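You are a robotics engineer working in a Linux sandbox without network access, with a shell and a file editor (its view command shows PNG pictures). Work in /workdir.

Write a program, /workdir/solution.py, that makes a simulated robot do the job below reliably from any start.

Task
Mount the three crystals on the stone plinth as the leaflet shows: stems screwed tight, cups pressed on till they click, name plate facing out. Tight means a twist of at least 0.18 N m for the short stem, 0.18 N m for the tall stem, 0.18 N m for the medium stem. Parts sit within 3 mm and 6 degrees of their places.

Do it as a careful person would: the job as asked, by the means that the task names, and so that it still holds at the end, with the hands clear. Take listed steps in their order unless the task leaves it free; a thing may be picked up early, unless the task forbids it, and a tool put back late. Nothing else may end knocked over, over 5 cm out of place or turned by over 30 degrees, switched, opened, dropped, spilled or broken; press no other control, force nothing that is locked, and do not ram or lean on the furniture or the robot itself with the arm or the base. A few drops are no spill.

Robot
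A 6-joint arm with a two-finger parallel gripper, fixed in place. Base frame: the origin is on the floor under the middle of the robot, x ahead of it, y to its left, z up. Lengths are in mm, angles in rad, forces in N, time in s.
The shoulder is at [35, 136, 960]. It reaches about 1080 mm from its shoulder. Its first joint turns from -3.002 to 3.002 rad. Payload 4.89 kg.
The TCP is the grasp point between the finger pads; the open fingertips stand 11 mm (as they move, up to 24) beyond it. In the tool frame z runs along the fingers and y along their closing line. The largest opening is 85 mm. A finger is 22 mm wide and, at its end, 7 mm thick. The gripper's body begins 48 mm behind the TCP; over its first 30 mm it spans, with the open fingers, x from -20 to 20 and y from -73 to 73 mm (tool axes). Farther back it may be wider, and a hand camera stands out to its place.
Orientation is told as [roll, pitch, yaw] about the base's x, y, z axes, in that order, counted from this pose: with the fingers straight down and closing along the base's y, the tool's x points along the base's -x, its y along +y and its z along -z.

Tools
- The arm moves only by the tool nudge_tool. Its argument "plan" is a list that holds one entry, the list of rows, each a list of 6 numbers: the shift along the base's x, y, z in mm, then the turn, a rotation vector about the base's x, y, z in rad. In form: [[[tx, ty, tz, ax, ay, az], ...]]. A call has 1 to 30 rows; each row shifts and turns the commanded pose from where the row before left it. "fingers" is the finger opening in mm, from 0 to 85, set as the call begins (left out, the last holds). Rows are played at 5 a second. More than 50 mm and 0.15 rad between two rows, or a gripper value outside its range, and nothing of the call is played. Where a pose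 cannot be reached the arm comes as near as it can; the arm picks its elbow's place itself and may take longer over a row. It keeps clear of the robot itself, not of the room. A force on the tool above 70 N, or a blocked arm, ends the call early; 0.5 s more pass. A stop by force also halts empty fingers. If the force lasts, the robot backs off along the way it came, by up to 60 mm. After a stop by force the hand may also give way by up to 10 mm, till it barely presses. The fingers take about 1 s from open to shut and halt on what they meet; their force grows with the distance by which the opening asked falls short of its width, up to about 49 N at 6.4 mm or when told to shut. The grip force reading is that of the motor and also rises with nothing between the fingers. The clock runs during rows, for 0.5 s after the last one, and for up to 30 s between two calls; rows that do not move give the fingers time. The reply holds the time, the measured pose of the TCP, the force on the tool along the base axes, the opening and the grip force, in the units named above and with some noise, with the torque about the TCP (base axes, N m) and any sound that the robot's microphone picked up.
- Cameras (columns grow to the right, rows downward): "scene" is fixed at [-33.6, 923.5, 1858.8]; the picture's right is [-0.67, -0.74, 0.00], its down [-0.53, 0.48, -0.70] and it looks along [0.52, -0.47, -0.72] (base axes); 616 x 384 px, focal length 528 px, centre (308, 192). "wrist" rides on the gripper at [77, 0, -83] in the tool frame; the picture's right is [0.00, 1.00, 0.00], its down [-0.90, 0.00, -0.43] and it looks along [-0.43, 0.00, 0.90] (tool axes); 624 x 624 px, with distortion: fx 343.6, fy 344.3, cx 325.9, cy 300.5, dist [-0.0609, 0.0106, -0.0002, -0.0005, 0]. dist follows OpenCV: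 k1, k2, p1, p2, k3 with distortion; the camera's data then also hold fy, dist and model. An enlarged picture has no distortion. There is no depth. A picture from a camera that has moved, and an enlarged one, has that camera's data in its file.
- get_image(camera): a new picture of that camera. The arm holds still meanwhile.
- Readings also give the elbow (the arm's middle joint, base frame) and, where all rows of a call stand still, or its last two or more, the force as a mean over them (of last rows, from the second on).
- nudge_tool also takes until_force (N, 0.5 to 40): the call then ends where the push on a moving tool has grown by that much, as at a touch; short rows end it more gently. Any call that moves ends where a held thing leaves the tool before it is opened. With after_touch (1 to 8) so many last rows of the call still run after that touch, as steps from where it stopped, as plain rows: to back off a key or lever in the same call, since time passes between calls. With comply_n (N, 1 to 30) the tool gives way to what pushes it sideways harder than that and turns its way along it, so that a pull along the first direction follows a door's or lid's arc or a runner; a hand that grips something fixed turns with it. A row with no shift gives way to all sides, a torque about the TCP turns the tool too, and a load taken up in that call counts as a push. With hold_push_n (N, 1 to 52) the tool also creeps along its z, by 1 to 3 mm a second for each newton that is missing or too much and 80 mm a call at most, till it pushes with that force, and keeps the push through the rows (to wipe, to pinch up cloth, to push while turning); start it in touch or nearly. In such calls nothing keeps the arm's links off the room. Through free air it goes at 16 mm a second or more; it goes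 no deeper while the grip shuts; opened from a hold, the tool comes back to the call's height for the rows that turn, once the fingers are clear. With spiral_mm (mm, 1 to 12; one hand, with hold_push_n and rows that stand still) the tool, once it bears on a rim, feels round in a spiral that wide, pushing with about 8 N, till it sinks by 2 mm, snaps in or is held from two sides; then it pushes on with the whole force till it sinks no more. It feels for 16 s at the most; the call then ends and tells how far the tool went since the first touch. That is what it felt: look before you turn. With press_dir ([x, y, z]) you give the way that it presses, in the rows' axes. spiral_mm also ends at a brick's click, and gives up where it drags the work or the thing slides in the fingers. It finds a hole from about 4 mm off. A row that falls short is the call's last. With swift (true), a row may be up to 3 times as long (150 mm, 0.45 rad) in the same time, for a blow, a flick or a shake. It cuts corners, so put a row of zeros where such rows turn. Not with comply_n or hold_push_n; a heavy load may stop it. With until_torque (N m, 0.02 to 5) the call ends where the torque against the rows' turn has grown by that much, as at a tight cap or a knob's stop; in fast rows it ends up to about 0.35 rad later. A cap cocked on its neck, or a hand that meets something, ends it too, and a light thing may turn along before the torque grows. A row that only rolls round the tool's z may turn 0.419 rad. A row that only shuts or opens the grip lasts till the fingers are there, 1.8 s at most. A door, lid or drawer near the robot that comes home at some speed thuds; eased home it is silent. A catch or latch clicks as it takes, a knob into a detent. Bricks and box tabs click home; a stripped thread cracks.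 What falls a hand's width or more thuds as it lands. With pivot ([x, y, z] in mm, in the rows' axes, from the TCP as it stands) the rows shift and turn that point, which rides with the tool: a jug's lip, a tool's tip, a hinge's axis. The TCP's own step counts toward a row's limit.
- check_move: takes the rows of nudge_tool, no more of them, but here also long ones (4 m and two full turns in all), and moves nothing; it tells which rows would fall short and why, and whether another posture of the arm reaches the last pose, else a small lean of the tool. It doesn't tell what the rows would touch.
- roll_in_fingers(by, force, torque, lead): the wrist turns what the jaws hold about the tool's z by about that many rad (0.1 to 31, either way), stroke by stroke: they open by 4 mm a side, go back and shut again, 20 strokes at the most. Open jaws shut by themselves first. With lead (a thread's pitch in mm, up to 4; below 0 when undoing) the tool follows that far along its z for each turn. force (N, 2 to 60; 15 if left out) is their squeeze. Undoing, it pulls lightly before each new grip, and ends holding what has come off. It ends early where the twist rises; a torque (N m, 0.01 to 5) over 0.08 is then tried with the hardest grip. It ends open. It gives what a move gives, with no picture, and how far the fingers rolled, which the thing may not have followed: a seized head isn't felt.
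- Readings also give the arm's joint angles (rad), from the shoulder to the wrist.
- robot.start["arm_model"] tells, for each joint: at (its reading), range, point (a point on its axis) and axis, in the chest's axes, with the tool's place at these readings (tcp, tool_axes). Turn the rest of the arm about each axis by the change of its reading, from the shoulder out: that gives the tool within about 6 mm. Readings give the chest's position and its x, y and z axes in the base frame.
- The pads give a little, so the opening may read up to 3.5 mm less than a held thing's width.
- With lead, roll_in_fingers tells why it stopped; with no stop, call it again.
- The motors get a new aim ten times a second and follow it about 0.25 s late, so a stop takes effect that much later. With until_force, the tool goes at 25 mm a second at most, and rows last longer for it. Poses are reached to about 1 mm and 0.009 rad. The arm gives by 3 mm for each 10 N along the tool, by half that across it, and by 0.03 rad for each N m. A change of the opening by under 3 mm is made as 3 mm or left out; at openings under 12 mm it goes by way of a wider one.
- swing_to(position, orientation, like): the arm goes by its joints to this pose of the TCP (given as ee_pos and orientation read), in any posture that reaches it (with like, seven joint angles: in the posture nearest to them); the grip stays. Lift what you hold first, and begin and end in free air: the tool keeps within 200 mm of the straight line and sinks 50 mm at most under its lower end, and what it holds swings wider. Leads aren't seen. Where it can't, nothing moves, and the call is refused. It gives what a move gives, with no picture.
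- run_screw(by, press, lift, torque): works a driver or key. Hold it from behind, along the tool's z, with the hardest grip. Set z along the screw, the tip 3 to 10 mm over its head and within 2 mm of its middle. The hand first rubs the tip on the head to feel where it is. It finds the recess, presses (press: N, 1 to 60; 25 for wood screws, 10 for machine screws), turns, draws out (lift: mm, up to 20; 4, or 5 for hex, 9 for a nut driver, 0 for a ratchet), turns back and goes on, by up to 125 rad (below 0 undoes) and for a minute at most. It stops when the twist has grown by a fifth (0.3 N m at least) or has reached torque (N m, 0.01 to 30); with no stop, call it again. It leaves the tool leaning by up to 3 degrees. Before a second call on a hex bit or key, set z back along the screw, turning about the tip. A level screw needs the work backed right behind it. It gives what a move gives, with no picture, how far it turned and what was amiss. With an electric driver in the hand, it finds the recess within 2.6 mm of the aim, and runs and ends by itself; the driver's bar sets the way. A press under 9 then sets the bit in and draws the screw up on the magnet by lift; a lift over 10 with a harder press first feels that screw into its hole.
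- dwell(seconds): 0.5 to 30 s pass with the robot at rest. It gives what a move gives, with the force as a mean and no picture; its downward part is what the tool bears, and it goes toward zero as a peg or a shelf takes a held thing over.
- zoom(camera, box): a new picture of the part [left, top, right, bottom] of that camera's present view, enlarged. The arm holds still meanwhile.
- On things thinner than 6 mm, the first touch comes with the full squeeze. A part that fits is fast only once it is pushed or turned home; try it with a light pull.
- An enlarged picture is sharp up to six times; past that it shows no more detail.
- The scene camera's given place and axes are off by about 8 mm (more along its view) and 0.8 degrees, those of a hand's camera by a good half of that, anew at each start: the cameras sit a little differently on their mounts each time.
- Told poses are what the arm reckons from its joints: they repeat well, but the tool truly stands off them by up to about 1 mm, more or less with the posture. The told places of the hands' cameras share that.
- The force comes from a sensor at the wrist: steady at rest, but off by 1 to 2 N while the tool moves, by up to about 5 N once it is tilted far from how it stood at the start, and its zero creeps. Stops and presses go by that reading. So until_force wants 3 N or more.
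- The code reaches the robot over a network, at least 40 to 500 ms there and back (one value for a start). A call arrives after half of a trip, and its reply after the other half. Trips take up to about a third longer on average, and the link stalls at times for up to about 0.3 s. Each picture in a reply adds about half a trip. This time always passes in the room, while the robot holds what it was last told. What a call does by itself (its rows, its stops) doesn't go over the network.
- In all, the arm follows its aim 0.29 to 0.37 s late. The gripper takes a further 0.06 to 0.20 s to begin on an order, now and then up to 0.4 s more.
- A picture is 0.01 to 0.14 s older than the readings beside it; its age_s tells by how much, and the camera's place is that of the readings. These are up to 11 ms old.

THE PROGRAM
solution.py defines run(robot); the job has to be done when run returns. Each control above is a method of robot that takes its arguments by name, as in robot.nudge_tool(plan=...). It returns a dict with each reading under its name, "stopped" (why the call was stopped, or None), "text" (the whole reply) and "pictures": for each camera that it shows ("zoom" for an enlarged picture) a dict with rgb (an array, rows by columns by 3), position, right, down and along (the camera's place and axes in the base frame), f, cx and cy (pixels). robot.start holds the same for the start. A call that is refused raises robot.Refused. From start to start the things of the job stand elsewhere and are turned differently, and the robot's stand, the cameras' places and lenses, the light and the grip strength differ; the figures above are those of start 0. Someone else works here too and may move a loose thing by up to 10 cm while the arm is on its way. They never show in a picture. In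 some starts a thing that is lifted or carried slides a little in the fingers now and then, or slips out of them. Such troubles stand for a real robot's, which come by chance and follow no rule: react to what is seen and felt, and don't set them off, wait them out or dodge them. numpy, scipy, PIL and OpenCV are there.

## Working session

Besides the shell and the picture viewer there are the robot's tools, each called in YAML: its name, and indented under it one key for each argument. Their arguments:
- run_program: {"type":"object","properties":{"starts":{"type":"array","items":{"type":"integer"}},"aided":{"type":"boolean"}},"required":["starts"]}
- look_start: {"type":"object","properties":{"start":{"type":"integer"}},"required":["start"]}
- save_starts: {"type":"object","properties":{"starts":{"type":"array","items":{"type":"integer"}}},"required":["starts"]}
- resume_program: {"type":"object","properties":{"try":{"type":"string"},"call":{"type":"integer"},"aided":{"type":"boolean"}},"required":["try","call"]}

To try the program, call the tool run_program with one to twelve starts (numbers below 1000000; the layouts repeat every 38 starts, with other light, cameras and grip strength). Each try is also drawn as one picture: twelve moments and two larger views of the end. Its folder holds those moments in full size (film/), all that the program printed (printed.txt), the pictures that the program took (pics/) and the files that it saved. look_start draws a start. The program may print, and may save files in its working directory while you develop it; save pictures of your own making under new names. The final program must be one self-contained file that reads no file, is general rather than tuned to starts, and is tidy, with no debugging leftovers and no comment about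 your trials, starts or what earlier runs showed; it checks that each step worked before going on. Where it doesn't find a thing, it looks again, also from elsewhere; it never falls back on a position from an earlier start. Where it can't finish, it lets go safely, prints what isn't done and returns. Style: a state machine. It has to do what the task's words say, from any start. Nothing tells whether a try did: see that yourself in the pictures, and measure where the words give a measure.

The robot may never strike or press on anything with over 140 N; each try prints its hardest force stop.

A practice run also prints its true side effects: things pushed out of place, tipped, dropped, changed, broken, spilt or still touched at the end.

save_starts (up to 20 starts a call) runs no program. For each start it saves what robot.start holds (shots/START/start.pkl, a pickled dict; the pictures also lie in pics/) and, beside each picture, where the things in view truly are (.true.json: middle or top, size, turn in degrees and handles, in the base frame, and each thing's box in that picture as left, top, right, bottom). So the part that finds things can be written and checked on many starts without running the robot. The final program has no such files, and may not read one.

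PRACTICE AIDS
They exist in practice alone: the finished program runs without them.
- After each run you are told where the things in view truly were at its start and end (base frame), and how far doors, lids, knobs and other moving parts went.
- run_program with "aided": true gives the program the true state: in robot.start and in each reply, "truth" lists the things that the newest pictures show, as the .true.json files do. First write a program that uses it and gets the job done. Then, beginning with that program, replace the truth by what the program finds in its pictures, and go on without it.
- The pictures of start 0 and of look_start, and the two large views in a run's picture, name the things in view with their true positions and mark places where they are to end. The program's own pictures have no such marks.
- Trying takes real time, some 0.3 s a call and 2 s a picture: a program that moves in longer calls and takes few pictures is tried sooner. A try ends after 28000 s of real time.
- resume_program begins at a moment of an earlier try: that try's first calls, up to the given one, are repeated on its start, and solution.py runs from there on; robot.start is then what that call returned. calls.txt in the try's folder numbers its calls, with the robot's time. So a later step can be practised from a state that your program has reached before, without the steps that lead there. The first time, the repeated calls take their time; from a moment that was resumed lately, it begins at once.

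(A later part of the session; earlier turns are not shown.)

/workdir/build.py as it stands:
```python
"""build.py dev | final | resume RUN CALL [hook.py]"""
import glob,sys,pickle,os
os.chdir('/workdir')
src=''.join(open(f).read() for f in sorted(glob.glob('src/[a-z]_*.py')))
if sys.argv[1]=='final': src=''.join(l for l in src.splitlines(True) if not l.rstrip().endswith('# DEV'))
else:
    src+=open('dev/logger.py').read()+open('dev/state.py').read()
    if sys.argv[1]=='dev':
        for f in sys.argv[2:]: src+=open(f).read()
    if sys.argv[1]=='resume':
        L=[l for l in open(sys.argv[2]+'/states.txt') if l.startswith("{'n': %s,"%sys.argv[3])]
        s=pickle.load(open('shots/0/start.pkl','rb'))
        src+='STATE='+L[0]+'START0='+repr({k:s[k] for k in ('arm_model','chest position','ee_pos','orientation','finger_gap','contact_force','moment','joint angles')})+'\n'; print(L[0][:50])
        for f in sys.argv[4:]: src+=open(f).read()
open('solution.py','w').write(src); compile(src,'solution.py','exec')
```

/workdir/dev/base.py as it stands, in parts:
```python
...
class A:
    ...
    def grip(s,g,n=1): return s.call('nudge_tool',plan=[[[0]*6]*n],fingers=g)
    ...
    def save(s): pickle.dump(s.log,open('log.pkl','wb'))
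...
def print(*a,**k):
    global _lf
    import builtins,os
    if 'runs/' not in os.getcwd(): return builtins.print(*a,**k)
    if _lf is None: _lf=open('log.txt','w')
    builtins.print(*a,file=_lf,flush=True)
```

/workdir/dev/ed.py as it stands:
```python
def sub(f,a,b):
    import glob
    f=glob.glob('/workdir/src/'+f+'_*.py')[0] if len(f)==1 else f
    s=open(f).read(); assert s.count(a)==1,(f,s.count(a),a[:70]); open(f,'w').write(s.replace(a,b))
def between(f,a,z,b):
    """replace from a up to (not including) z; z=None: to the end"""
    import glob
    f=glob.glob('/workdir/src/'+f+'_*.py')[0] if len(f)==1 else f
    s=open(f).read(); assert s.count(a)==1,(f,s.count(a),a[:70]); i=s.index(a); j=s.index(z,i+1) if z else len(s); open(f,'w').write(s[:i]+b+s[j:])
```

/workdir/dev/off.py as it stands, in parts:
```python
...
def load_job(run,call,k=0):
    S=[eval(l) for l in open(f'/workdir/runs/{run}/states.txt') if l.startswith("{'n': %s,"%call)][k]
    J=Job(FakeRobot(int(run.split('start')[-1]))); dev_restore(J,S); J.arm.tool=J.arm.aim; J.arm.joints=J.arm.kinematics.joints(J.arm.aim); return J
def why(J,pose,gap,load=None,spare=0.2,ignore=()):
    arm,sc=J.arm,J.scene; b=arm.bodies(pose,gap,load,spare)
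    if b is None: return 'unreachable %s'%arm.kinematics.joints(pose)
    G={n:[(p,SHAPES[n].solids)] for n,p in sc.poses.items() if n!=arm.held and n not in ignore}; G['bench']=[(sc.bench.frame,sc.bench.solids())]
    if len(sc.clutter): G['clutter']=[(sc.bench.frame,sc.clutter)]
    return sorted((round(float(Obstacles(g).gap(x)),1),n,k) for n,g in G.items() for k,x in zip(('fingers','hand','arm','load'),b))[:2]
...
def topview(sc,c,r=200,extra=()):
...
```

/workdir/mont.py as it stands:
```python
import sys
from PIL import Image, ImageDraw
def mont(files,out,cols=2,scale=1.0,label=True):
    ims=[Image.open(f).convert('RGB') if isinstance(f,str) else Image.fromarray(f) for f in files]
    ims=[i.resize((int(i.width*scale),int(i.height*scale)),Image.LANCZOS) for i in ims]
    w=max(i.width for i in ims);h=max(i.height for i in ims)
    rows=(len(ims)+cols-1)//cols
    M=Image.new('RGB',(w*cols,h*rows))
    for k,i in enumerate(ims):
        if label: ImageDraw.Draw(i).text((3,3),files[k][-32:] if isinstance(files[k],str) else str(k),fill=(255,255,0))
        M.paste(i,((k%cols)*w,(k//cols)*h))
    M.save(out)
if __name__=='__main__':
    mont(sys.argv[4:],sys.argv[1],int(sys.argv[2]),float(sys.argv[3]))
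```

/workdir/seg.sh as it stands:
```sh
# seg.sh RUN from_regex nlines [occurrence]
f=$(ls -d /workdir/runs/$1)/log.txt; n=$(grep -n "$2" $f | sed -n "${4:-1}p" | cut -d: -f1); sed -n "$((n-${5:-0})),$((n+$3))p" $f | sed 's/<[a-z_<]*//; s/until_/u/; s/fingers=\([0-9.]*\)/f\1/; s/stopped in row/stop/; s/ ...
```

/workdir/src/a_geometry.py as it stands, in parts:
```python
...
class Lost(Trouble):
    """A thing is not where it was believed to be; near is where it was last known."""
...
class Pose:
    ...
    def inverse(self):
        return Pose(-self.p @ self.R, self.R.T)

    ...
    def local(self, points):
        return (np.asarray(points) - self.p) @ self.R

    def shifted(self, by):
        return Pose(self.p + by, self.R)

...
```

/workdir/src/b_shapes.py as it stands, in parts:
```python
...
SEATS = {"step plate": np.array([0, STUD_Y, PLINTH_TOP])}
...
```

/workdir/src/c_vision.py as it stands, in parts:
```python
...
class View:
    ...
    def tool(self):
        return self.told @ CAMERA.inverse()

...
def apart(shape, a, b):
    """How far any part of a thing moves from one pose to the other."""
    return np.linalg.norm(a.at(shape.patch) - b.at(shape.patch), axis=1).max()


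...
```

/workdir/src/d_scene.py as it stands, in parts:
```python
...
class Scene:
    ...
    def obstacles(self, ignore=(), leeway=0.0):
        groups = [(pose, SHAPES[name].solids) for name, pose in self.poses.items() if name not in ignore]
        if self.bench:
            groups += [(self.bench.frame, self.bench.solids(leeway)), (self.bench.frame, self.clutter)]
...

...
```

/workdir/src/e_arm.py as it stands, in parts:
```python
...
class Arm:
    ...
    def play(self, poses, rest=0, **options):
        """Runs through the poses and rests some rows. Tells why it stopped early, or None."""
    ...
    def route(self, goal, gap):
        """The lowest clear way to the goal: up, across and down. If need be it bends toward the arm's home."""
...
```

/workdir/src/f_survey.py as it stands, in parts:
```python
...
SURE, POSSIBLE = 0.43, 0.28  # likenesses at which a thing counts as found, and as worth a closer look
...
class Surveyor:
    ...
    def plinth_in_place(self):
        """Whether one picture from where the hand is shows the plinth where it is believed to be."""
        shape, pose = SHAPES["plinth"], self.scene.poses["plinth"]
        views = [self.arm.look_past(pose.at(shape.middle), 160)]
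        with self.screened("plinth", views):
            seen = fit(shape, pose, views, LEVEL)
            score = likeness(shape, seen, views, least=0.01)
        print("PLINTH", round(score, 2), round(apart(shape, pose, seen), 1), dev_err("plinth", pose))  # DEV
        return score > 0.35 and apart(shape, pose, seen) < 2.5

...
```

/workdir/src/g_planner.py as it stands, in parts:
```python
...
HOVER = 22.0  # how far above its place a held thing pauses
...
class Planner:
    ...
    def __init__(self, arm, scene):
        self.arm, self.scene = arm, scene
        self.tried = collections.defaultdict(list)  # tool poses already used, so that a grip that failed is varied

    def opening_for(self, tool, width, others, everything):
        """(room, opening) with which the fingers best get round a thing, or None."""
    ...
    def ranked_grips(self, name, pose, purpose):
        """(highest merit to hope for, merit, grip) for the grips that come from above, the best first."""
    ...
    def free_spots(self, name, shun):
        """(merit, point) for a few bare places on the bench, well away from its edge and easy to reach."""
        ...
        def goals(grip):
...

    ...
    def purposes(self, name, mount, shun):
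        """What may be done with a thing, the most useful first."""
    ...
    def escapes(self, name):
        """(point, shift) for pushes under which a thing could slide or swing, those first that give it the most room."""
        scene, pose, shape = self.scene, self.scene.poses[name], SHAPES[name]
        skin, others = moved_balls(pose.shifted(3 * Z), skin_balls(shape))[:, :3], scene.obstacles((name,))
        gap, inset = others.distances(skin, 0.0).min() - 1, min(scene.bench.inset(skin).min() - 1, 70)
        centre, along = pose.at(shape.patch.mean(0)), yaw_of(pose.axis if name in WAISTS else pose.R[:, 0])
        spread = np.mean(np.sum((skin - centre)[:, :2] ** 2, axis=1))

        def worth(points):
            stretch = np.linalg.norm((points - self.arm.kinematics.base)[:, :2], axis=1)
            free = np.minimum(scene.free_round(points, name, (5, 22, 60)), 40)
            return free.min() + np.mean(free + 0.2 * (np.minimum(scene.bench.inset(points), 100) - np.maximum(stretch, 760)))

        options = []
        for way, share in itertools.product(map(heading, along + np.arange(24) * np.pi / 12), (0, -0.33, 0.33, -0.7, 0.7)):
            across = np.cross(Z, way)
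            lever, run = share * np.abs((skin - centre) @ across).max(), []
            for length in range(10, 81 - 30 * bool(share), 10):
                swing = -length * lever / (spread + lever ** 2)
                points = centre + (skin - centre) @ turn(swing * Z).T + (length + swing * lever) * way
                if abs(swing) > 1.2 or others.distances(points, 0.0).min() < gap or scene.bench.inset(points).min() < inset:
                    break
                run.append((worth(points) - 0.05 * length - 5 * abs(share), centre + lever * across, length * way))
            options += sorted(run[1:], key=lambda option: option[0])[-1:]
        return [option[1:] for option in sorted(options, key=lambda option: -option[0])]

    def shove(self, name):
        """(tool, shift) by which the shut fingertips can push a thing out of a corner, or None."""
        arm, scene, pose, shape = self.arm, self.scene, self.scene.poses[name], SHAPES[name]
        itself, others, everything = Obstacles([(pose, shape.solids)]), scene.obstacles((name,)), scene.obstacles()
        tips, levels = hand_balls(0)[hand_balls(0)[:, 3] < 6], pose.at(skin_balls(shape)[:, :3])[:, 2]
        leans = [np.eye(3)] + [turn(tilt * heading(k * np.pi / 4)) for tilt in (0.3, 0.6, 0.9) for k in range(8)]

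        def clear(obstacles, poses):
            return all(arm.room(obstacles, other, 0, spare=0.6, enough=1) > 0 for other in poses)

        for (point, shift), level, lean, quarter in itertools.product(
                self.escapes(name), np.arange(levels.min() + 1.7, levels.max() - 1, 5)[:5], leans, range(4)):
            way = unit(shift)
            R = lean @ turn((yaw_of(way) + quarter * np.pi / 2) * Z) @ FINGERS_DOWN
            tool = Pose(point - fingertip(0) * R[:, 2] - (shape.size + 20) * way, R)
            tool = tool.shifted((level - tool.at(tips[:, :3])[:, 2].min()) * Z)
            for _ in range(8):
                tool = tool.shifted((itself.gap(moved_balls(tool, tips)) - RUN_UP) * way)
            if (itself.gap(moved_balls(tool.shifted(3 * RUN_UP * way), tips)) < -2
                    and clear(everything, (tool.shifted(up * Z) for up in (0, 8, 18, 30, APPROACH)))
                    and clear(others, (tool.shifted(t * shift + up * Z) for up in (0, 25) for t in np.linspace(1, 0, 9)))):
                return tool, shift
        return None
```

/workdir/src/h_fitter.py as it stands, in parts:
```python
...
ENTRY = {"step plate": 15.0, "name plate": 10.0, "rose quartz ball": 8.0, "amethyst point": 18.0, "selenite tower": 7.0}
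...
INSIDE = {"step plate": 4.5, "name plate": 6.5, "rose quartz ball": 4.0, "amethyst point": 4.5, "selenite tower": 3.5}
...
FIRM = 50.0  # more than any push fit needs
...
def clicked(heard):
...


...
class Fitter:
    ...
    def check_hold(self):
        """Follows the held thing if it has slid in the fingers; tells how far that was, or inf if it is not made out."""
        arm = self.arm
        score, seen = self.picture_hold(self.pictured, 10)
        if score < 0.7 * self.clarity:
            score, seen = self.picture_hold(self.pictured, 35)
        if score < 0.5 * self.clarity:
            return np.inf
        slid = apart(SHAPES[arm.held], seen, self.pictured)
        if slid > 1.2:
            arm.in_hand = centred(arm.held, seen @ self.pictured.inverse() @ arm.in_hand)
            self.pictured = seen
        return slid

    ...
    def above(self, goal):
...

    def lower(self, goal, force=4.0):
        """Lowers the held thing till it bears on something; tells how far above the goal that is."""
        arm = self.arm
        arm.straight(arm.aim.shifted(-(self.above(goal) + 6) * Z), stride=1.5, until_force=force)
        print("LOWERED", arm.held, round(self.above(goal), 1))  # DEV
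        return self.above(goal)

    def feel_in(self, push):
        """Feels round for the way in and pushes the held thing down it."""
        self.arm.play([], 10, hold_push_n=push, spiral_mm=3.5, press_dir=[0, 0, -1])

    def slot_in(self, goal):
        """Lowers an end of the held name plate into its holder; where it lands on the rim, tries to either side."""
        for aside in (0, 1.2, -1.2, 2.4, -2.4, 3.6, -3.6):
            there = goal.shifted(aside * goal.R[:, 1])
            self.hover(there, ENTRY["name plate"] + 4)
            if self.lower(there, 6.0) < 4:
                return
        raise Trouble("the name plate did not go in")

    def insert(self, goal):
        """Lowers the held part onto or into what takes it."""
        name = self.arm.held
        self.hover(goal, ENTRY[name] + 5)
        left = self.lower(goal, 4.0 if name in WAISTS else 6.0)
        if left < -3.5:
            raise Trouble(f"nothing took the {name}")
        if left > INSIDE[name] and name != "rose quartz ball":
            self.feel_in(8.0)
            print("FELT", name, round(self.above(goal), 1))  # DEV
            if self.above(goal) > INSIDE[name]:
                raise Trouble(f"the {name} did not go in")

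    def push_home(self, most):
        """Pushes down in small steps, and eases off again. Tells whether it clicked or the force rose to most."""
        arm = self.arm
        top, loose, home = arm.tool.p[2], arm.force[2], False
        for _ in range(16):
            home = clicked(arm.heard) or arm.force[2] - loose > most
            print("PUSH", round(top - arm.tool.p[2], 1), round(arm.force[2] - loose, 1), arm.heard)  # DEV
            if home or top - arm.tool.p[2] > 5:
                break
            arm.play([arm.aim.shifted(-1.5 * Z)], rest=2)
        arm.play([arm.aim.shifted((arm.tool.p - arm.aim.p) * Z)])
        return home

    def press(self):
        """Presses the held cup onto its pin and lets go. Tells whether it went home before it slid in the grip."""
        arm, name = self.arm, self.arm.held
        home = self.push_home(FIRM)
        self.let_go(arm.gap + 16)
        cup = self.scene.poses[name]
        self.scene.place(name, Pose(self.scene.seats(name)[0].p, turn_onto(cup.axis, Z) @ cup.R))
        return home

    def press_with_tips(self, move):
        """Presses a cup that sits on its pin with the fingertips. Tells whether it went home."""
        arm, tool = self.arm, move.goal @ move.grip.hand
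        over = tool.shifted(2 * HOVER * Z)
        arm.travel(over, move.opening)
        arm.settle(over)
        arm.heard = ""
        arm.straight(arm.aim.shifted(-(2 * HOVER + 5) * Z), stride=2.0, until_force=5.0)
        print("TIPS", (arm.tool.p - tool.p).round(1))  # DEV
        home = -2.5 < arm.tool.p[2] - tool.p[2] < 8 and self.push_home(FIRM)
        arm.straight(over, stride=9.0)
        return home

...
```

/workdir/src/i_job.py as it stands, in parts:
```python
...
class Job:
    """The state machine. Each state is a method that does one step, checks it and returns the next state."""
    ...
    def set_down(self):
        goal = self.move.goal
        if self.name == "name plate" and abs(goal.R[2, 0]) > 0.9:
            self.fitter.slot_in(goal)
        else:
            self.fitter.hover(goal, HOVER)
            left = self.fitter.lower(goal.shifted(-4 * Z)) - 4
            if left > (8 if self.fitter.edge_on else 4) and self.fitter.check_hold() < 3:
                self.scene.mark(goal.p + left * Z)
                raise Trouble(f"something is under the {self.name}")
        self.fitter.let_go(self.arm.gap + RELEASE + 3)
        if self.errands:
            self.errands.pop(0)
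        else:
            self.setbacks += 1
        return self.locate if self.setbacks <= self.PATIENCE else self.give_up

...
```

```bash
cd /workdir && W=170 ./seg.sh 030_start34 'name plate did not go' 62 1 24 | grep -v "MISFIT\|JUDGE\|pic\|== rec"
```

```text
INSPECT name plate 0.85 [0.2 0.3 0. ] err[0.3,0.5,-0.8] tilt 0/0 yaw+0.1
== decide name plate (call 620, cpu 190, real 1864)
== grasp name plate (call 620, cpu 196, real 1872)
MOVE name plate True w 3 slant 7 open 19 merit 5.8 [ 451. -567.  773.] 1.0
#621 fingers 1 f19.0| [241.9,-801.3,896.1] [0.494,-0.098,-1.574] F[2.0,0.1,-1.1] M[-0.07,0.15,-0.04] g19.6/0 
#622 travel 12 | [288.1,-793.6,831.8] [0.000,0.129,-2.353] F[1.3,-0.2,-0.4] M[0.03,0.14,0.03] g19.6/0 
LAST LOOK name plate 0.4 0.88 err[0.3,0.5,-0.8] tilt 0/0 yaw+0.1
#624 take 9 uforce=9.0| [292.0,-790.3,787.4] [0.000,0.129,-2.353] F[1.7,-0.1,0.2] M[0.04,0.22,0.05] g19.6/0 
#625 fingers 1 f0.0| [292.0,-789.4,787.2] [0.000,0.129,-2.353] F[1.8,-0.0,-0.6] M[0.02,0.19,0.02] g2.8/33 
#626 fingers 1 f0.0| [292.0,-789.4,787.2] [0.000,0.129,-2.353] F[1.9,-0.0,-0.8] M[0.02,0.17,0.01] g2.8/33 
#627 lift 5 uforce=16.0| [292.1,-789.4,811.7] [0.000,0.129,-2.353] F[1.5,0.3,-0.7] M[-0.02,0.20,0.02] g2.8/33 
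== carry name plate (call 627, cpu 196, real 1884)
#628 travel 29 | [425.3,-575.8,842.9] [-0.002,0.129,-2.822] F[1.6,0.6,-1.1] M[-0.07,0.21,0.02] g2.8/33 
== insert name plate (call 628, cpu 196, real 1891)
PLINTH 0.71 0.5 err[-0.4,-0.0,-0.3] tilt 0/0 yaw+0.6
#630 hover 5 | [425.3,-575.5,826.2] [-0.002,0.129,-2.822] F[1.8,0.4,-0.6] M[-0.06,0.24,0.01] g2.8/33 
#631 lower 15 uforce=6.0| [425.7,-575.6,824.7] [-0.002,0.129,-2.822] F[2.3,0.5,-0.1] M[-0.07,0.21,0.03] g2.8/33 stop 5: touch
LOWERED name plate 13.5
#632 feel_in 10 hold_push_n=8.0 spiral_mm=3.5| [425.9,-574.4,824.1] [0.005,0.122,-2.815] F[2.1,0.7,6.7] M[-0.02,0.16,-0.02] g2.8/33 the tool went since the first touch: [
FELT name plate 12.7
Setback: the name plate did not go in.
#633 back_off 6 uforce=20.0| [426.0,-574.0,849.4] [0.005,0.122,-2.813] F[1.6,-0.3,-0.7] M[0.06,0.22,0.00] g3.2/33 
== carry name plate (call 633, cpu 196, real 1913)
#634 travel 30 | [78.1,-796.0,809.4] [0.000,0.124,-2.616] F[0.7,0.0,-0.7] M[-0.01,0.08,0.03] g2.8/33 
== set_down name plate (call 634, cpu 196, real 1921)
#635 hover 4 | [78.1,-795.9,799.2] [0.000,0.125,-2.616] F[1.8,0.0,-0.6] M[0.00,0.23,0.03] g2.8/33 
#636 lower 22 uforce=4.0| [78.1,-796.5,790.1] [0.000,0.124,-2.616] F[1.7,0.9,-0.1] M[-0.16,0.20,0.03] g2.8/33 stop 10: touch
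LOWERED name plate 16.8
Setback: something is under the name plate.
#637 back_off 6 uforce=20.0| [78.4,-796.2,814.9] [0.000,0.126,-2.616] F[1.7,0.1,-1.0] M[-0.01,0.24,0.01] g2.8/33 
== carry name plate (call 637, cpu 197, real 1927)
#638 travel 17 | [457.3,-768.3,809.1] [-0.002,0.131,-2.098] F[1.9,-0.9,-1.1] M[0.12,0.26,0.03] g2.8/33 
== set_down name plate (call 638, cpu 197, real 1932)
#639 hover 4 | [457.1,-768.8,799.3] [-0.002,0.131,-2.098] F[1.8,0.2,-1.0] M[-0.01,0.24,0.04] g2.8/33 
#640 lower 22 uforce=4.0| [457.6,-769.1,790.2] [0.000,0.129,-2.098] F[1.4,-0.1,0.3] M[0.00,0.13,0.03] g2.8/33 stop 10: touch
LOWERED name plate 17.0
Setback: something is under the name plate.
#641 back_off 6 uforce=20.0| [457.4,-768.8,815.4] [-0.002,0.131,-2.098] F[1.3,-0.1,-1.4] M[0.02,0.14,0.02] g2.8/33 
== carry name plate (call 641, cpu 197, real 1939)
#642 travel 15 | [686.6,-581.1,809.5] [0.005,0.136,-1.569] F[1.9,0.3,-1.6] M[-0.02,0.24,0.05] g2.8/33 
== set_down name plate (call 642, cpu 197, real 1943)
#643 hover 4 | [686.4,-581.5,798.9] [0.004,0.136,-1.569] F[1.5,-0.2,-1.0] M[0.04,0.20,0.04] g2.8/33 
#644 settle 2 | [687.4,-581.8,799.1] [-0.005,0.128,-1.571] F[2.0,-0.2,-0.6] M[0.04,0.27,0.05] g2.8/33 
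#645 lower 22 uforce=4.0| [687.9,-581.9,790.2] [-0.005,0.128,-1.571] F[2.1,0.5,0.9] M[-0.10,0.26,0.05] g2.8/33 stop 9: touch
LOWERED name plate 17.0
Setback: something is under the name plate.
#646 back_off 6 uforce=20.0| [686.9,-581.6,815.4] [-0.005,0.128,-1.571] F[0.9,0.9,-0.9] M[-0.12,0.11,0.01] g2.8/33 
== carry name plate (call 646, cpu 198, real 1951)
#647 travel 14 | [508.7,-479.9,809.0] [0.003,0.131,-1.571] F[1.7,0.0,-0.4] M[0.00,0.22,0.04] g2.8/33 
== set_down name plate (call 647, cpu 198, real 1956)
#648 hover 4 | [508.8,-479.4,798.8] [0.002,0.131,-1.571] F[1.6,-0.3,-0.4] M[0.05,0.19,0.03] g2.8/33 
#649 settle 2 | [508.5,-480.6,798.9] [0.003,0.131,-1.571] F[1.6,-0.2,-0.3] M[0.02,0.19,0.04] g2.8/33 
#650 settle 2 | [508.8,-479.6,799.6] [0.003,0.131,-1.571] F[2.1,0.4,-0.6] M[-0.04,0.29,0.04] g2.8/33 
#651 lower 22 uforce=4.0| [508.8,-479.8,790.2] [0.003,0.131,-1.571] F[1.3,-0.3,0.1] M[0.04,0.13,0.04] g2.8/33 stop 9: touch
LOWERED name plate 17.1
Setback: something is under the name plate.
#652 back_off 6 uforce=20.0| [508.8,-479.8,815.2] [0.003,0.131,-1.571] F[1.8,1.0,-1.4] M[-0.12,0.25,0.03] g2.8/33 
== shed name plate (call 652, cpu 198, real 1964)
#653 travel 13 | [776.6,-466.3,874.2] [0.005,0.133,-1.274] F[1.5,0.1,-0.7] M[0.00,0.18,0.03] g2.8/33 
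#654 shed 30 uforce=4.0| [777.0,-466.5,790.2] [0.005,0.133,-1.274] F[1.5,0.4,0.5] M[-0.08,0.18,0.02] g2.8/33 stop 30: touch
#655 fingers 1 f15.8| [777.0,-466.5,790.2] [0.005,0.133,-1.274] F[1.4,0.3,0.2] M[-0.04,0.17,0.02] g16.0/0 
#656 let_go 5 | [778.1,-472.3,834.8] [0.005,0.133,-1.274] F[1.7,0.4,-0.3] M[-0.03,0.21,0.03] g16.0/0 
Setback: the name plate had to be laid down.
== search name plate (call 656, cpu 198, real 1978)
#657 fingers 1 f85.0| [778.1,-472.2,834.7] [0.005,0.133,-1.274] F[1.7,0.5,-0.4] M[-0.04,0.23,0.03] g85.2/0 
#658 travel 9 | [839.6,-366.9,1005.7] [-0.426,-0.283,-0.920] F[1.6,-1.0,0.3] M[0.09,0.12,-0.11] g85.2/0 
#660 travel 13 | [659.3,-549.2,995.2] [0.468,0.185,-1.505] F[2.4,0.5,-0.6] M[-0.04,0.25,0.01] g85.2/0 
#662 travel 10 | [608.2,-383.2,956.8] [0.633,-0.574,-1.506] F[1.9,-0.6,0.9] M[0.05,0.18,-0.07] g85.2/0 
#664 travel 22 | [143.7,-767.2,1091.3] [0.030,0.033,-0.883] F[1.3,0.1,-0.2] M[0.02,0.16,0.02] g85.2/0 
#667 travel 7 | [270.7,-643.8,1090.7] [0.018,0.038,-0.920] F[1.6,-0.4,0.5] M[0.06,0.19,0.00] g85.2/0 
```

```bash
cd /workdir && grep -h "#632" runs/030_start34/log.txt | cut -c130-; grep -B1 "plinth is not" runs/0[23]*/log.txt | grep PLINTH | cut -c1-120; grep -h "^PLINTH" runs/030*/log.txt | awk '{print $2,$3}' | sort -n | head -12 | tr '\n' ';'; echo; grep -h "^PLINTH" runs/030*/log.txt | awk '{print $3,$2}' | sort -rn | head -12 | tr '\n' ';'; grep -A3 "shove<make_room 30\|shove<make_room [0-9]* until_force=12" runs/030_start33/log.txt | grep "until_force=12" | cut -c1-170; grep "INSPECT step\|MOVE step" runs/030_start33/log.txt
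cat > /tmp/ov2.py <<'E'
exec(open('/workdir/dev/off.py').read())
J=load_job('030_start33',115); sc=J.scene; p=sc.poses['step plate']; print(p.p,p.R,sc.poses['plinth'].local(p.p))
Image.fromarray(topview(sc,p.p)).save('/tmp/m.png')
E
python /tmp/ov2.py
```

```text
02,0.16,-0.02] g2.8/33 the tool went since the first touch: [0.4, 1.5, -0.3]; stopped in row 10: it sank and bears again, or is held from two sides
runs/023_start3/log.txt-PLINTH 0.52 4.2 err[0.2,0.7,0.0] tilt 0/0 yaw+0.2
runs/030_start26/log.txt-PLINTH 0.88 2.8 err[-0.6,-0.2,-0.1] tilt 0/0 yaw+0.1
runs/030_start31/log.txt-PLINTH 0.42 4.3 err[0.2,0.1,0.4] tilt 0/0 yaw-0.2
runs/030_start35/log.txt-PLINTH 0.45 3.7 err[-0.8,0.0,-1.5] tilt 0/0 yaw-0.4
0.42 4.3;0.45 3.7;0.46 0.4;0.5 0.2;0.51 0.5;0.51 1.1;0.57 0.2;0.58 0.3;0.58 0.6;0.59 0.2;0.61 0.2;0.63 0.7;
4.3 0.42;3.7 0.45;2.8 0.88;1.8 0.85;1.8 0.77;1.2 0.76;1.2 0.68;1.1 0.82;1.1 0.73;1.1 0.51;1.0 0.82;0.8 0.91;#120 t232 shove<make_room 30 until_force=12.0| [614.4,-378.9,801.3] [0.897,0.010,-2.355] F[2.2,1.3,0.0] M[-0.03,0.12,-0.10] g0.0/32 stopped in row 6: touch
#140 t277 shove<make_room 30 until_force=12.0| [610.4,-382.5,803.2] [0.019,-0.906,-0.796] F[2.0,2.4,-0.2] M[-0.02,0.00,-0.05] g0.0/30 stopped in row 8: touch
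#161 t324 shove<make_room 30 until_force=12.0| [613.2,-378.3,801.0] [0.897,-0.001,-2.346] F[1.9,2.7,0.1] M[0.04,0.07,-0.04] g0.0/32 stopped in row 6: touch
#182 t373 shove<make_room 30 until_force=12.0| [612.9,-377.4,800.4] [0.899,-0.002,-2.360] F[2.7,3.0,0.0] M[-0.04,0.10,-0.09] g0.0/35 stopped in row 5: touch
#201 t415 shove<make_room 30 until_force=12.0| [613.1,-378.1,800.9] [0.903,0.002,-2.348] F[1.3,1.3,-0.2] M[-0.07,0.03,-0.10] g0.0/32 stopped in row 5: touch
#221 t458 shove<make_room 30 until_force=12.0| [612.1,-377.2,800.1] [0.899,-0.009,-2.344] F[1.2,1.8,0.7] M[-0.01,0.14,-0.14] g0.0/33 stopped in row 6: touch
#242 t511 shove<make_room 28 until_force=12.0| [565.8,-520.4,811.4] [-0.005,-0.604,0.802] F[-1.6,0.8,0.0] M[-0.11,-0.16,-0.13] g0.0/30 
INSPECT step plate 0.7 [ 0.1 -0.3 -0.1] err[0.6,-0.6,-0.1] tilt 0/0 yaw-179.6
MOVE step plate True w 44 slant 0 open 60 merit 12.1 [ 546. -481.  773.] 1.0
INSPECT step plate 0.7 [-0.3  0.7  1.4] err[0.3,-0.1,0.4] tilt 35/34 yaw+179.6
INSPECT step plate 0.74 [ 0.9  0.8 -0.3] err[-0.1,-0.5,0.2] tilt 36/34 yaw+179.8
INSPECT step plate 0.72 [4.7 4.9 0.2] err[-0.3,-0.5,0.3] tilt 36/34 yaw+180.0
INSPECT step plate 0.75 [1.  1.2 0. ] err[0.6,-0.4,0.4] tilt 36/34 yaw-179.7
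INSPECT step plate 0.73 [ 0.7  0.9 -0.2] err[0.5,-0.2,0.1] tilt 36/34 yaw-179.6
INSPECT step plate 0.75 [ 0.8  1.1 -0.2] err[0.3,-0.2,-0.1] tilt 36/34 yaw-179.5
INSPECT step plate 0.78 [0.7 1.1 0.4] err[0.0,-0.0,0.4] tilt 36/34 yaw+179.8
INSPECT step plate 0.0 [-0.4 -0.5 -1.4] err[44.1,-43.6,11.1] tilt 27/0 yaw-179.4
INSPECT step plate 0.78 [-0.  -1.1  0.3] err[0.2,0.1,0.3] tilt 0/0 yaw-0.2
[ 544.34 -479.11  786.38] [[ 0.71 -0.57 -0.41]
 [ 0.7   0.58  0.41]
 [-0.   -0.58  0.82]] [ 0.36 11.28 46.79]
```

View /tmp/m.png

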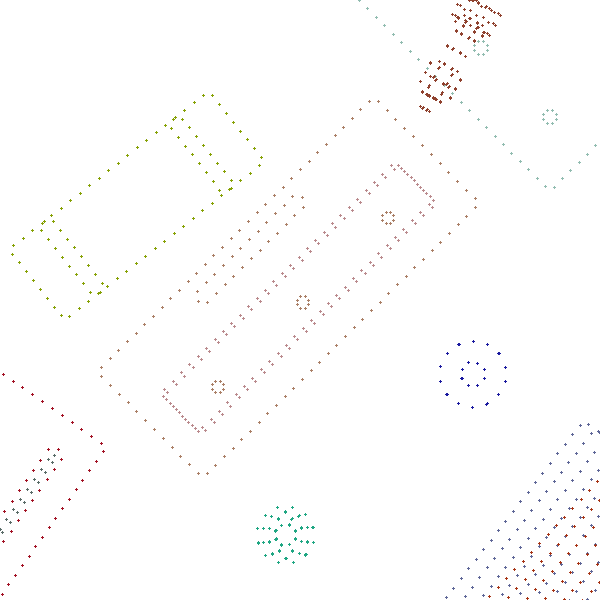

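```bash
cd /workdir && cat > /tmp/ov.py <<'E'
exec(open('/workdir/dev/off.py').read())
for run,call in (('030_start33',115),):
    J=load_job(run,call); n=J.name; p=J.scene.poses[n]
    print(J.planner.free_spots(n,None))
    for pur in J.planner.purposes(n,True,None):
        g=list(J.planner.ranked_grips(n,p,pur)); print(len(g),collections.Counter((x[2].width,round(np.degrees(x[2].slant))) for x in g))
        oth=J.scene.obstacles((n,)); ev=J.scene.obstacles()
        ok=[x for x in g if J.planner.opening_for(p@x[2].hand,x[2].width,oth,ev)]
        print(' ok',len(ok),collections.Counter((x[2].width,round(np.degrees(x[2].slant))) for x in ok))
        print([why(J,p@x[2].hand,x[2].width+3.6,spare=0.8,ignore=(n,))[0] for x in g[::len(g)//8]])
        if ok: 
            print(' goals',len(pur.goals(ok[0][2])))
            for x in ok[::28]: print(x[2].width,round(np.degrees(x[2].slant)),[why(J,(g@x[2].hand).shifted(3.5*Z),x[2].width+10,spare=0.8,ignore=(n,))[0] for _,g in pur.goals(x[2])[:24]])
E
OMP_NUM_THREADS=1 timeout 500 python /tmp/ov.py
```

```text
[(np.float64(0.0), array([ 438.72, -701.08,  739.49])), (np.float64(-2.8866329115275953), array([ 770.  , -472.49,  739.49])), (np.float64(-2.9919693642785408), array([ 413.19, -751.95,  739.49])), (np.float64(-5.156845101353314), array([ 489.6 , -726.61,  739.49])), (np.float64(-5.219349160435099), array([ 820.99, -421.66,  739.49])), (np.float64(-6.995314836718197), array([ 617.07, -599.53,  739.49])), (np.float64(-7.411099976649377), array([ 273.2 , -739.01,  739.49])), (np.float64(-8.913289649798422), array([ 464.06, -777.49,  739.49]))]
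594 Counter({(44, 7): 132, (44, 15): 132, (44, 22): 132, (44, 30): 132, (44, 0): 66})
 ok 0 Counter()
[(-7.7, 'plinth', 'fingers'), (-7.7, 'plinth', 'fingers'), (-4.7, 'plinth', 'fingers'), (-3.6, 'plinth', 'fingers'), (-4.7, 'plinth', 'fingers'), (-3.6, 'plinth', 'fingers'), (-4.8, 'plinth', 'fingers'), (-3.7, 'plinth', 'fingers'), (-3.8, 'plinth', 'fingers')]
180 Counter({(5.0, 90): 180})
 ok 0 Counter()
['u', 'u', 'u', 'u', 'u', 'u', 'u', 'u', 'u']
```

```bash
cd /workdir && python - <<'E'
exec(open('/workdir/dev/ed.py').read())
between('h',"    def push_home(self, most):","    def press(self):",'''    def push_home(self, most, way=5.0):
        """Pushes down in small steps, and eases off again. Tells whether it clicked or the force rose to most."""
        arm = self.arm
        top, loose, home = arm.tool.p[2], arm.force[2], clicked(arm.heard)
        while not home and top - arm.tool.p[2] < way and top - arm.aim.p[2] < way + 0.7 * most:
            arm.play([arm.aim.shifted(-1.5 * Z)], rest=2)
            home = clicked(arm.heard) or arm.force[2] - loose > most
            print("PUSH", round(top - arm.tool.p[2], 1), round(arm.force[2] - loose, 1), arm.heard)  # DEV
        arm.play([arm.aim.shifted((arm.tool.p - arm.aim.p) * Z)])
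        return home

''')
sub('h','''until_force=force)
        print("LOWERED"''','''until_force=force)
        if self.edge_on and self.above(goal) > 8:  # it may have turned in the fingers; a light push squares it
            arm.heard = ""
            self.push_home(16.0, self.above(goal))
        print("LOWERED"''')
sub('i','''            if left > (8 if self.fitter.edge_on else 4) and self.fitter.check_hold() < 3:''','''            if left > 4 and not self.fitter.edge_on and self.fitter.check_hold() < 3:''')
sub('f',"return score > 0.35 and apart(shape, pose, seen) < 2.5","return score > 0.3 and apart(shape, pose, seen) < 5.5")
sub('g','''so that a grip that failed is varied
''','''so that a grip that failed is varied
        self.pushes = []  # (place, way) of pushes already made, which are not made again
''')
sub('g','''        for way, share in itertools.product(map(heading, along + np.arange(24) * np.pi / 12), (0, -0.33, 0.33, -0.7, 0.7)):
''','''        ways = [way for way in map(heading, along + np.arange(24) * np.pi / 12)
                if all(np.linalg.norm(pose.p - place) > 15 or way @ old < 0.6 for place, old in self.pushes)]
        for way, share in itertools.product(ways, (0, -0.33, 0.33, -0.7, 0.7)):
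''')
sub('g','''                return tool, shift
''','''                self.pushes.append((pose.p, way))
                return tool, shift
''')
E
grep -n "lower(" src/*.py; grep -h "LOWERED name" runs/030*/log.txt | tr '\n' ';'
```

```text
src/h_fitter.py:175:    def lower(self, goal, force=4.0):
src/h_fitter.py:194:            if self.lower(there, 6.0) < 4:
src/h_fitter.py:202:        left = self.lower(goal, 4.0 if name in WAISTS else 6.0)
src/i_job.py:145:            left = self.fitter.lower(goal.shifted(-4 * Z)) - 4
src/i_job.py:160:        self.fitter.lower(place)
LOWERED name plate 0.4;LOWERED name plate -0.1;LOWERED name plate 0.5;LOWERED name plate 0.7;LOWERED name plate 4.3;LOWERED name plate 0.7;LOWERED name plate -0.1;LOWERED name plate 0.4;LOWERED name plate 13.5;LOWERED name plate 16.8;LOWERED name plate 17.0;LOWERED name plate 17.0;LOWERED name plate 17.1;LOWERED name plate 0.6;LOWERED name plate 0.3;
```

```bash
cd /workdir && python build.py resume runs/030_start34 628
```

```text
{'n': 628, 'state': 'insert', 'poses': {'plinth': 
```

resume_program:
  try: "030_start34"
  call: 628
  aided: true

```text
start 34: the program ran to its end; ended at 1419 s after 79 calls; force stops 0; side effects: none; picture: runs/031_start34/film.png
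truly, at the start (base frame, mm): stone plinth middle [463.0, -601.0, 764.0], turned -161.0 degrees; step plate middle [369.0, -466.0, 761.0], turned -136.0 degrees; name plate middle [311.0, -771.0, 765.0], turned -135.0 degrees; rose quartz ball middle [364.0, -807.0, 764.0], turned -25.0 degrees; amethyst point middle [237.0, -689.0, 788.0], turned 147.0 degrees; selenite tower middle [195.0, -820.0, 774.0], turned 179.0 degrees; short stem middle [334.0, -387.0, 753.0], turned 69.0 degrees; claw cup middle [742.0, -597.0, 757.0], turned 120.0 degrees; tall stem middle [588.0, -319.0, 763.0], turned -33.0 degrees; deep cup middle [810.0, -374.0, 756.0], turned -68.0 degrees; medium stem middle [479.0, -314.0, 753.0], turned 135.0 degrees; wide cup middle [610.0, -194.0, 750.0], turned 85.0 degrees; peg board middle [619.0, -357.0, 749.0], turned -135.0 degrees; blue lead middle [739.0, -116.0, 743.0]; blue plug middle [779.0, -208.0, 746.0], turned -135.0 degrees; blue plug middle [830.0, -157.0, 746.0], turned -135.0 degrees
truly, at the end (base frame, mm): stone plinth middle [463.0, -601.0, 764.0], turned -162.0 degrees; step plate middle [467.0, -615.0, 776.0], turned -161.0 degrees; name plate middle [451.0, -567.0, 789.0], turned -161.0 degrees; rose quartz ball middle [543.0, -589.0, 864.0], turned -6.0 degrees; amethyst point middle [467.0, -614.0, 931.0], turned 169.0 degrees; selenite tower middle [391.0, -639.0, 897.0], turned -163.0 degrees; short stem middle [543.0, -589.0, 806.0], turned -132.0 degrees; claw cup middle [543.0, -589.0, 841.0], turned 139.0 degrees; tall stem middle [467.0, -614.0, 833.0], turned 108.0 degrees; deep cup middle [467.0, -614.0, 895.0], turned -99.0 degrees; medium stem middle [391.0, -640.0, 818.0], turned 156.0 degrees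; wide cup middle [391.0, -640.0, 860.0], turned 44.0 degrees; peg board middle [619.0, -357.0, 749.0], turned -135.0 degrees; blue lead middle [739.0, -116.0, 743.0]; blue plug middle [779.0, -208.0, 746.0], turned -135.0 degrees; blue plug middle [830.0, -157.0, 746.0], turned -135.0 degrees
```

```bash
cd /workdir && grep -v "^==\|MISFIT\|travel\|pic" runs/031_start34/log.txt | cut -c1-150 | head -50
```

```text
PLINTH 0.71 0.6 err[-0.4,-0.0,-0.3] tilt 0/0 yaw+0.6
#630 t1274 hover<insert<insert 5 | [425.3,-575.3,825.7] [-0.002,0.129,-2.822] F[1.3,-0.2,-0.7] M[0.04,0.17,0.03] g2.8/33 
#631 t1276 lower<insert<insert 14 until_force=6.0| [425.5,-575.7,824.7] [-0.002,0.129,-2.822] F[1.9,0.3,-0.4] M[-0.07,0.22,0.00] g2.8/33 stopped in ro
#632 t1277 push_home<lower<insert 3 | [425.6,-575.7,824.7] [-0.002,0.129,-2.822] F[2.0,0.8,2.2] M[-0.07,0.25,0.02] g2.8/32 
PUSH 0.0 2.6 
#633 t1278 push_home<lower<insert 3 | [425.7,-575.8,824.6] [-0.002,0.127,-2.822] F[2.0,1.5,6.6] M[-0.06,0.35,0.01] g2.8/33 
PUSH 0.1 7.0 
#634 t1279 push_home<lower<insert 3 | [425.8,-576.1,824.6] [0.000,0.127,-2.822] F[2.0,1.8,8.8] M[-0.10,0.48,-0.01] g2.8/33 
PUSH 0.1 9.2 
#635 t1281 push_home<lower<insert 3 | [425.9,-576.3,824.6] [0.000,0.127,-2.822] F[1.8,2.4,12.8] M[-0.03,0.41,0.02] g2.8/32 
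PUSH 0.1 13.2 
#636 t1282 push_home<lower<insert 3 | [425.9,-576.3,824.6] [0.002,0.127,-2.820] F[1.3,1.2,14.8] M[-0.02,0.21,0.06] g2.8/33 
PUSH 0.1 15.2 
#637 t1283 push_home<lower<insert 3 | [425.9,-576.4,824.6] [0.003,0.127,-2.820] F[1.0,2.0,18.8] M[0.03,0.19,0.04] g2.8/32 
PUSH 0.1 19.2 
#638 t1284 push_home<lower<insert 1 | [425.9,-575.7,824.5] [-0.002,0.129,-2.822] F[1.2,0.0,-0.3] M[-0.08,0.17,0.01] g2.8/33 
LOWERED name plate 13.3
#639 t1292 feel_in<insert<insert 10 hold_push_n=8.0 spiral_mm=3.5| [425.1,-576.7,824.5] [0.003,0.143,-2.819] F[1.6,0.3,6.8] M[0.00,0.21,0.02] g3.2/33 
FELT name plate 13.7
Setback: the name plate did not go in.
#640 t1294 back_off<recover 6 until_force=20.0| [424.9,-576.5,849.7] [0.003,0.143,-2.819] F[2.4,0.6,-0.7] M[-0.06,0.33,0.00] g2.8/33 
#642 t1303 hover<set_down 4 | [77.8,-796.2,798.9] [0.000,0.127,-2.623] F[1.1,0.3,-1.0] M[-0.02,0.14,0.03] g2.8/33 
#643 t1305 lower<set_down 22 until_force=4.0| [77.9,-796.9,790.2] [0.000,0.127,-2.623] F[1.5,-0.4,0.7] M[0.05,0.21,0.03] g2.8/33 stopped in row 10: to
#644 t1307 push_home<lower<set_down 3 | [78.0,-796.9,790.1] [0.000,0.126,-2.623] F[1.6,0.3,2.5] M[0.04,0.22,0.03] g2.8/34 
PUSH 0.1 1.8 
#645 t1308 push_home<lower<set_down 3 | [78.0,-796.9,790.1] [0.000,0.126,-2.623] F[2.1,1.4,6.5] M[0.04,0.27,0.02] g2.8/33 
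PUSH 0.1 5.8 
#646 t1309 push_home<lower<set_down 3 | [78.0,-797.1,790.1] [0.000,0.124,-2.623] F[2.3,1.9,8.4] M[0.06,0.26,0.01] g2.8/33 
PUSH 0.1 7.7 
#647 t1310 push_home<lower<set_down 3 | [78.2,-797.4,790.1] [0.002,0.124,-2.623] F[2.8,2.5,12.2] M[0.01,0.34,-0.01] g3.2/33 
PUSH 0.1 11.5 
#648 t1312 push_home<lower<set_down 3 | [78.0,-797.3,790.0] [0.003,0.124,-2.623] F[2.2,1.1,13.9] M[0.03,0.34,0.03] g2.8/33 
PUSH 0.2 13.2 
#649 t1313 push_home<lower<set_down 3 | [78.0,-797.4,790.0] [0.005,0.125,-2.623] F[2.3,1.7,17.5] M[-0.01,0.32,0.00] g3.2/33 
PUSH 0.2 16.8 
#650 t1314 push_home<lower<set_down 1 | [78.0,-796.5,790.0] [0.000,0.127,-2.624] F[1.5,-0.4,-0.2] M[0.00,0.25,0.03] g2.8/33 
LOWERED name plate 16.8
#651 t1315 fingers<let_go<set_down 1 fingers=15.8| [78.0,-796.5,789.9] [0.000,0.128,-2.614] F[1.5,0.4,-0.0] M[-0.07,0.19,0.03] g16.0/0 
#652 t1317 let_go<set_down 5 | [73.0,-799.7,834.7] [0.002,0.126,-2.614] F[1.6,0.0,-0.8] M[0.02,0.18,-0.01] g16.0/0 
INSPECT name plate 0.85 [ -0.6   0.9 -12.1] err[-0.2,-0.3,-0.2] tilt 0/0 yaw+0.2
INSPECT plinth 0.82 [-0.3  0.  -0.1] err[-0.7,0.0,-0.4] tilt 0/0 yaw+0.5
MOVE name plate True w 3 slant 7 open 19 merit 6.2 [ 451. -567.  773.] 1.0
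LAST LOOK name plate 0.1 0.8 err[-0.2,-0.3,-0.2] tilt 0/0 yaw+0.2
#669 t1352 settle<take<grasp 2 | [130.9,-765.9,822.8] [-0.007,-0.138,-2.611] F[1.5,0.2,-0.3] M[-0.03,0.20,0.00] g19.2/0 
#670 t1353 settle<take<grasp 2 | [129.7,-765.9,822.6] [-0.002,-0.131,-2.611] F[2.2,0.2,-0.4] M[-0.02,0.28,0.00] g19.2/0 
#671 t1356 take<grasp 10 until_force=9.0| [124.7,-768.4,778.0] [-0.002,-0.131,-2.611] F[1.5,0.3,0.5] M[-0.03,0.18,0.02] g19.2/0 
#672 t1357 fingers<take<grasp 1 fingers=0.0| [124.7,-768.4,778.1] [-0.002,-0.131,-2.611] F[1.4,0.2,0.4] M[-0.05,0.20,0.01] g2.8/34 
#673 t1358 fingers<take<grasp 1 fingers=0.0| [124.7,-768.4,778.1] [-0.002,-0.131,-2.611] F[1.4,0.3,0.4] M[-0.04,0.17,0.01] g2.8/33 
#674 t1360 lift<grasp 5 until_force=16.0| [124.3,-768.7,801.8] [-0.002,-0.129,-2.611] F[1.7,-0.1,-0.7] M[0.04,0.17,-0.01] g2.8/33 
#677 t1369 hover<insert<insert 5 | [476.8,-558.6,826.0] [0.001,-0.133,-2.817] F[1.3,0.1,-0.8] M[0.00,0.13,0.00] g2.8/32 
```

```bash
cd /workdir && python - <<'E'
exec(open('/workdir/dev/ed.py').read())
sub('h','''        if self.edge_on and self.above(goal) > 8:  # it may have turned in the fingers; a light push squares it
            arm.heard = ""
            self.push_home(16.0, self.above(goal))
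''','')
sub('h',"def push_home(self, most, way=5.0):","def push_home(self):")
sub('h',"Tells whether it clicked or the force rose to most.","Tells whether it clicked or stood a firm push.")
sub('h',"top - arm.tool.p[2] < way and top - arm.aim.p[2] < way + 0.7 * most:","top - arm.tool.p[2] < 5 and top - arm.aim.p[2] < 40:")
sub('h',"arm.force[2] - loose > most","arm.force[2] - loose > FIRM")
sub('h',"home = self.push_home(FIRM)","home = self.push_home()")
sub('h',"and self.push_home(FIRM)","and self.push_home()")
between('h',"    def feel_in(self, push):","    def slot_in(",'''    def feel_in(self):
        """Feels round for the way in and pushes the held thing down it. Tells whether it sank or is held by the sides."""
        return "two sides" in (self.arm.play([], 10, hold_push_n=8.0, spiral_mm=3.5, press_dir=[0, 0, -1]) or "")

''')
sub('h','''            self.feel_in(8.0)
''','''            caught = self.feel_in() and self.edge_on  # then it may be deeper than it seems, after a slide
''')
sub('h',"            if self.above(goal) > INSIDE[name]:\n","            if self.above(goal) > INSIDE[name] and not caught:\n")
E
grep -h "feel_in" runs/0[12]*/log.txt runs/03*/log.txt | sed 's/.*| \[//; s/.*g[0-9.]*\/[0-9]* //' | sed 's/\[.*\]/[]/; s/row [0-9]*//' | sort | uniq -c; grep "#639" runs/031_start34/log.txt | cut -c140-; grep -h "feel_in" -A1 runs/02*/log.txt runs/030*/log.txt | grep "FELT" | tr '\n' ';'; sed -n '/== search amethyst/,$p' runs/030_start29/log.txt | head -1;  W=160 ./seg.sh 030_start29 'amethyst point slid' 12 1 8 | grep -v "MISFIT\|JUDGE\|pic"; W=160 ./seg.sh 030_start29 'something is under' 1 1 9 | grep -v "MISFIT\|JUDGE\|pic"
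```

```text
      6 the tool went since the first touch: []; heard: snap; stopped in : it sank and bears again, or is held from two sides
     22 the tool went since the first touch: []; stopped in : it sank and bears again, or is held from two sides
2] g3.2/33 the tool went since the first touch: [-1.0, -1.1, -0.1]; stopped in row 10: it sank and bears again, or is held from two sides
FELT claw cup -0.1;FELT wide cup 1.3;FELT amethyst point 1.3;FELT claw cup 2.6;FELT selenite tower 0.0;FELT deep cup 1.9;FELT claw cup 2.6;FELT wide cup 1.1;FELT selenite tower 0.4;FELT claw cup 2.5;FELT deep cup 1.7;FELT claw cup 1.6;FELT claw cup 2.2;FELT claw cup 0.4;FELT deep cup 1.5;FELT claw cup 2.1;FELT deep cup 1.5;FELT amethyst point 1.3;FELT name plate 12.7;== search amethyst point (call 784, cpu 168, real 2140)
HOLD amethyst point stay 0.77 0.3 slid 0.78 0.5 held: err[-0.2,0.4,0.3] tilt 0/0 seen: err[-0.2,0.3,0.5] tilt 0/0
#774 lift 5 uforce=16.0| [526.2,-4.7,815.9] [0.000,0.001,0.436] F[0.7,1.2,-0.9] M[-0.15,0.12,0.00] g22.4/42 
== carry amethyst point (call 774, cpu 166, real 2113)
#775 travel 18 | [761.1,257.7,983.9] [-0.002,0.003,0.749] F[-0.4,0.5,-0.4] M[-0.07,-0.03,0.00] g22.4/41 
HOLD amethyst point stay 0.38 0.3 slid 0.4 1.1 held: err[0.5,0.0,0.0] tilt 0/0 seen: err[0.6,-0.2,0.4] tilt 0/0
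HOLD amethyst point stay 0.3 0.3 slid 0.31 0.9 held: err[0.5,1.0,0.0] tilt 0/0 seen: err[0.6,0.8,0.3] tilt 0/0
Setback: the amethyst point slid in the fingers.
== recover amethyst point (call 777, cpu 167, real 2121)
HOLD amethyst point stay 0.39 0.3 slid 0.4 0.5 held: err[0.5,1.0,0.0] tilt 0/0 seen: err[0.6,0.8,0.3] tilt 0/0
HOLD amethyst point stay 0.3 0.3 slid 0.32 0.9 held: err[0.5,1.0,0.0] tilt 0/0 seen: err[0.6,0.8,0.3] tilt 0/0
== shed amethyst point (call 779, cpu 167, real 2125)
#780 travel 19 | [640.6,-114.5,858.4] [-0.005,0.003,0.159] F[-0.1,1.2,-0.5] M[-0.17,0.01,0.01] g22.4/42 
#781 shed 30 uforce=4.0| [641.0,-114.6,792.0] [-0.005,0.002,0.159] F[1.0,0.5,0.4] M[-0.03,0.14,0.00] g22.4/42 stop 25: touch
#782 fingers 1 f35.4| [641.0,-114.6,792.0] [-0.005,0.002,0.159] F[0.8,0.5,0.1] M[-0.04,0.12,0.01] g35.7/0 
#783 let_go 5 | [641.1,-114.3,836.7] [-0.005,0.002,0.159] F[1.1,1.0,-0.7] M[-0.13,0.17,-0.02] g35.7/0 
Setback: the amethyst point had to be laid down.
== recover amethyst point (call 783, cpu 168, real 2138)
#486 travel 20 | [697.5,137.7,803.0] [0.010,0.782,0.007] F[0.5,0.7,-1.2] M[-0.08,-0.01,0.08] g13.7/42 
HOLD medium stem stay 0.67 1.7 slid 0.83 5.4 held: err[-0.1,-0.3,3.1] tilt 0/0 seen: err[0.4,-0.3,2.3] tilt 1/0
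== set_down medium stem (call 487, cpu 151, real 1506)
#488 hover 2 | [696.9,137.6,803.7] [0.009,0.756,0.005] F[-0.5,0.7,-1.1] M[-0.08,-0.12,0.07] g13.7/42 
#489 lower 22 uforce=4.0| [696.7,137.8,785.5] [0.009,0.759,0.005] F[-0.7,1.6,0.7] M[-0.10,0.04,0.11] g13.7/42 stop 15: touch
LOWERED medium stem 8.1
HOLD medium stem stay 0.72 0.7 slid 0.83 5.0 held: err[1.0,0.8,2.6] tilt 0/2 seen: err[0.5,0.8,1.8] tilt 0/2
Setback: something is under the medium stem.
== recover medium stem (call 490, cpu 152, real 1512)
```

```bash
cd /workdir && python - <<'E'
exec(open('/workdir/dev/ed.py').read())
sub('h',"if score < 0.5 * self.clarity:","if score < min(0.5 * self.clarity, POSSIBLE):")
sub('i',"if left > 4 and not","if left > 5.5 and not")
sub('h','''Tells whether it went home before it slid in the grip."""
        arm, name = self.arm, self.arm.held
        home = self.push_home()
''','''Tells whether it clicked before it slid in the grip."""
        arm, name = self.arm, self.arm.held
        home = self.push_home() and clicked(arm.heard)
''')
E
for d in runs/030*; do echo -n "$(grep -c '^#.*heard: snap' $d/log.txt) "; done; echo; grep -oh "heard: [a-z, ]*" runs/02*/log.txt runs/03*/log.txt | sort | uniq -c
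cat > dev/h_rand.py <<'E'
# dev test: some parts are let fall once, somewhere on their way
_ST=int(_os.getcwd().split('start')[-1]); _RNG=np.random.default_rng(_ST)
_DROP=set(_RNG.choice([n for n in SEATS if 'ball' not in n],4,replace=False))|({'rose quartz ball'} if _ST%2 else set())
Job.PATIENCE=12
_carry=Job.carry
def carry(s):
    if s.name not in _DROP: return _carry(s)
    _DROP.discard(s.name); arm=s.arm; name=s.name
    way=arm.route((s.move.goal @ arm.in_hand.inverse()).shifted((HOVER+ENTRY[name])*Z),round(arm.gap)); k=int(_RNG.integers(0,len(way)))
    arm.play(way[:k]); arm.held=None; arm.play(way[k:k+1],2,fingers=min(arm.gap+14,85)); del s.scene.poses[name]
    raise Lost('TEST DROP %s at %s'%(name,arm.tool.p.round()),arm.tool.p)
Job.carry=carry
E
python build.py dev dev/h_rand.py; cp -r src /workdir/dev/src_032
```

```text
3 3 1 3 3 3 3 3 3 
    167 heard: snap
     14 heard: thud
```

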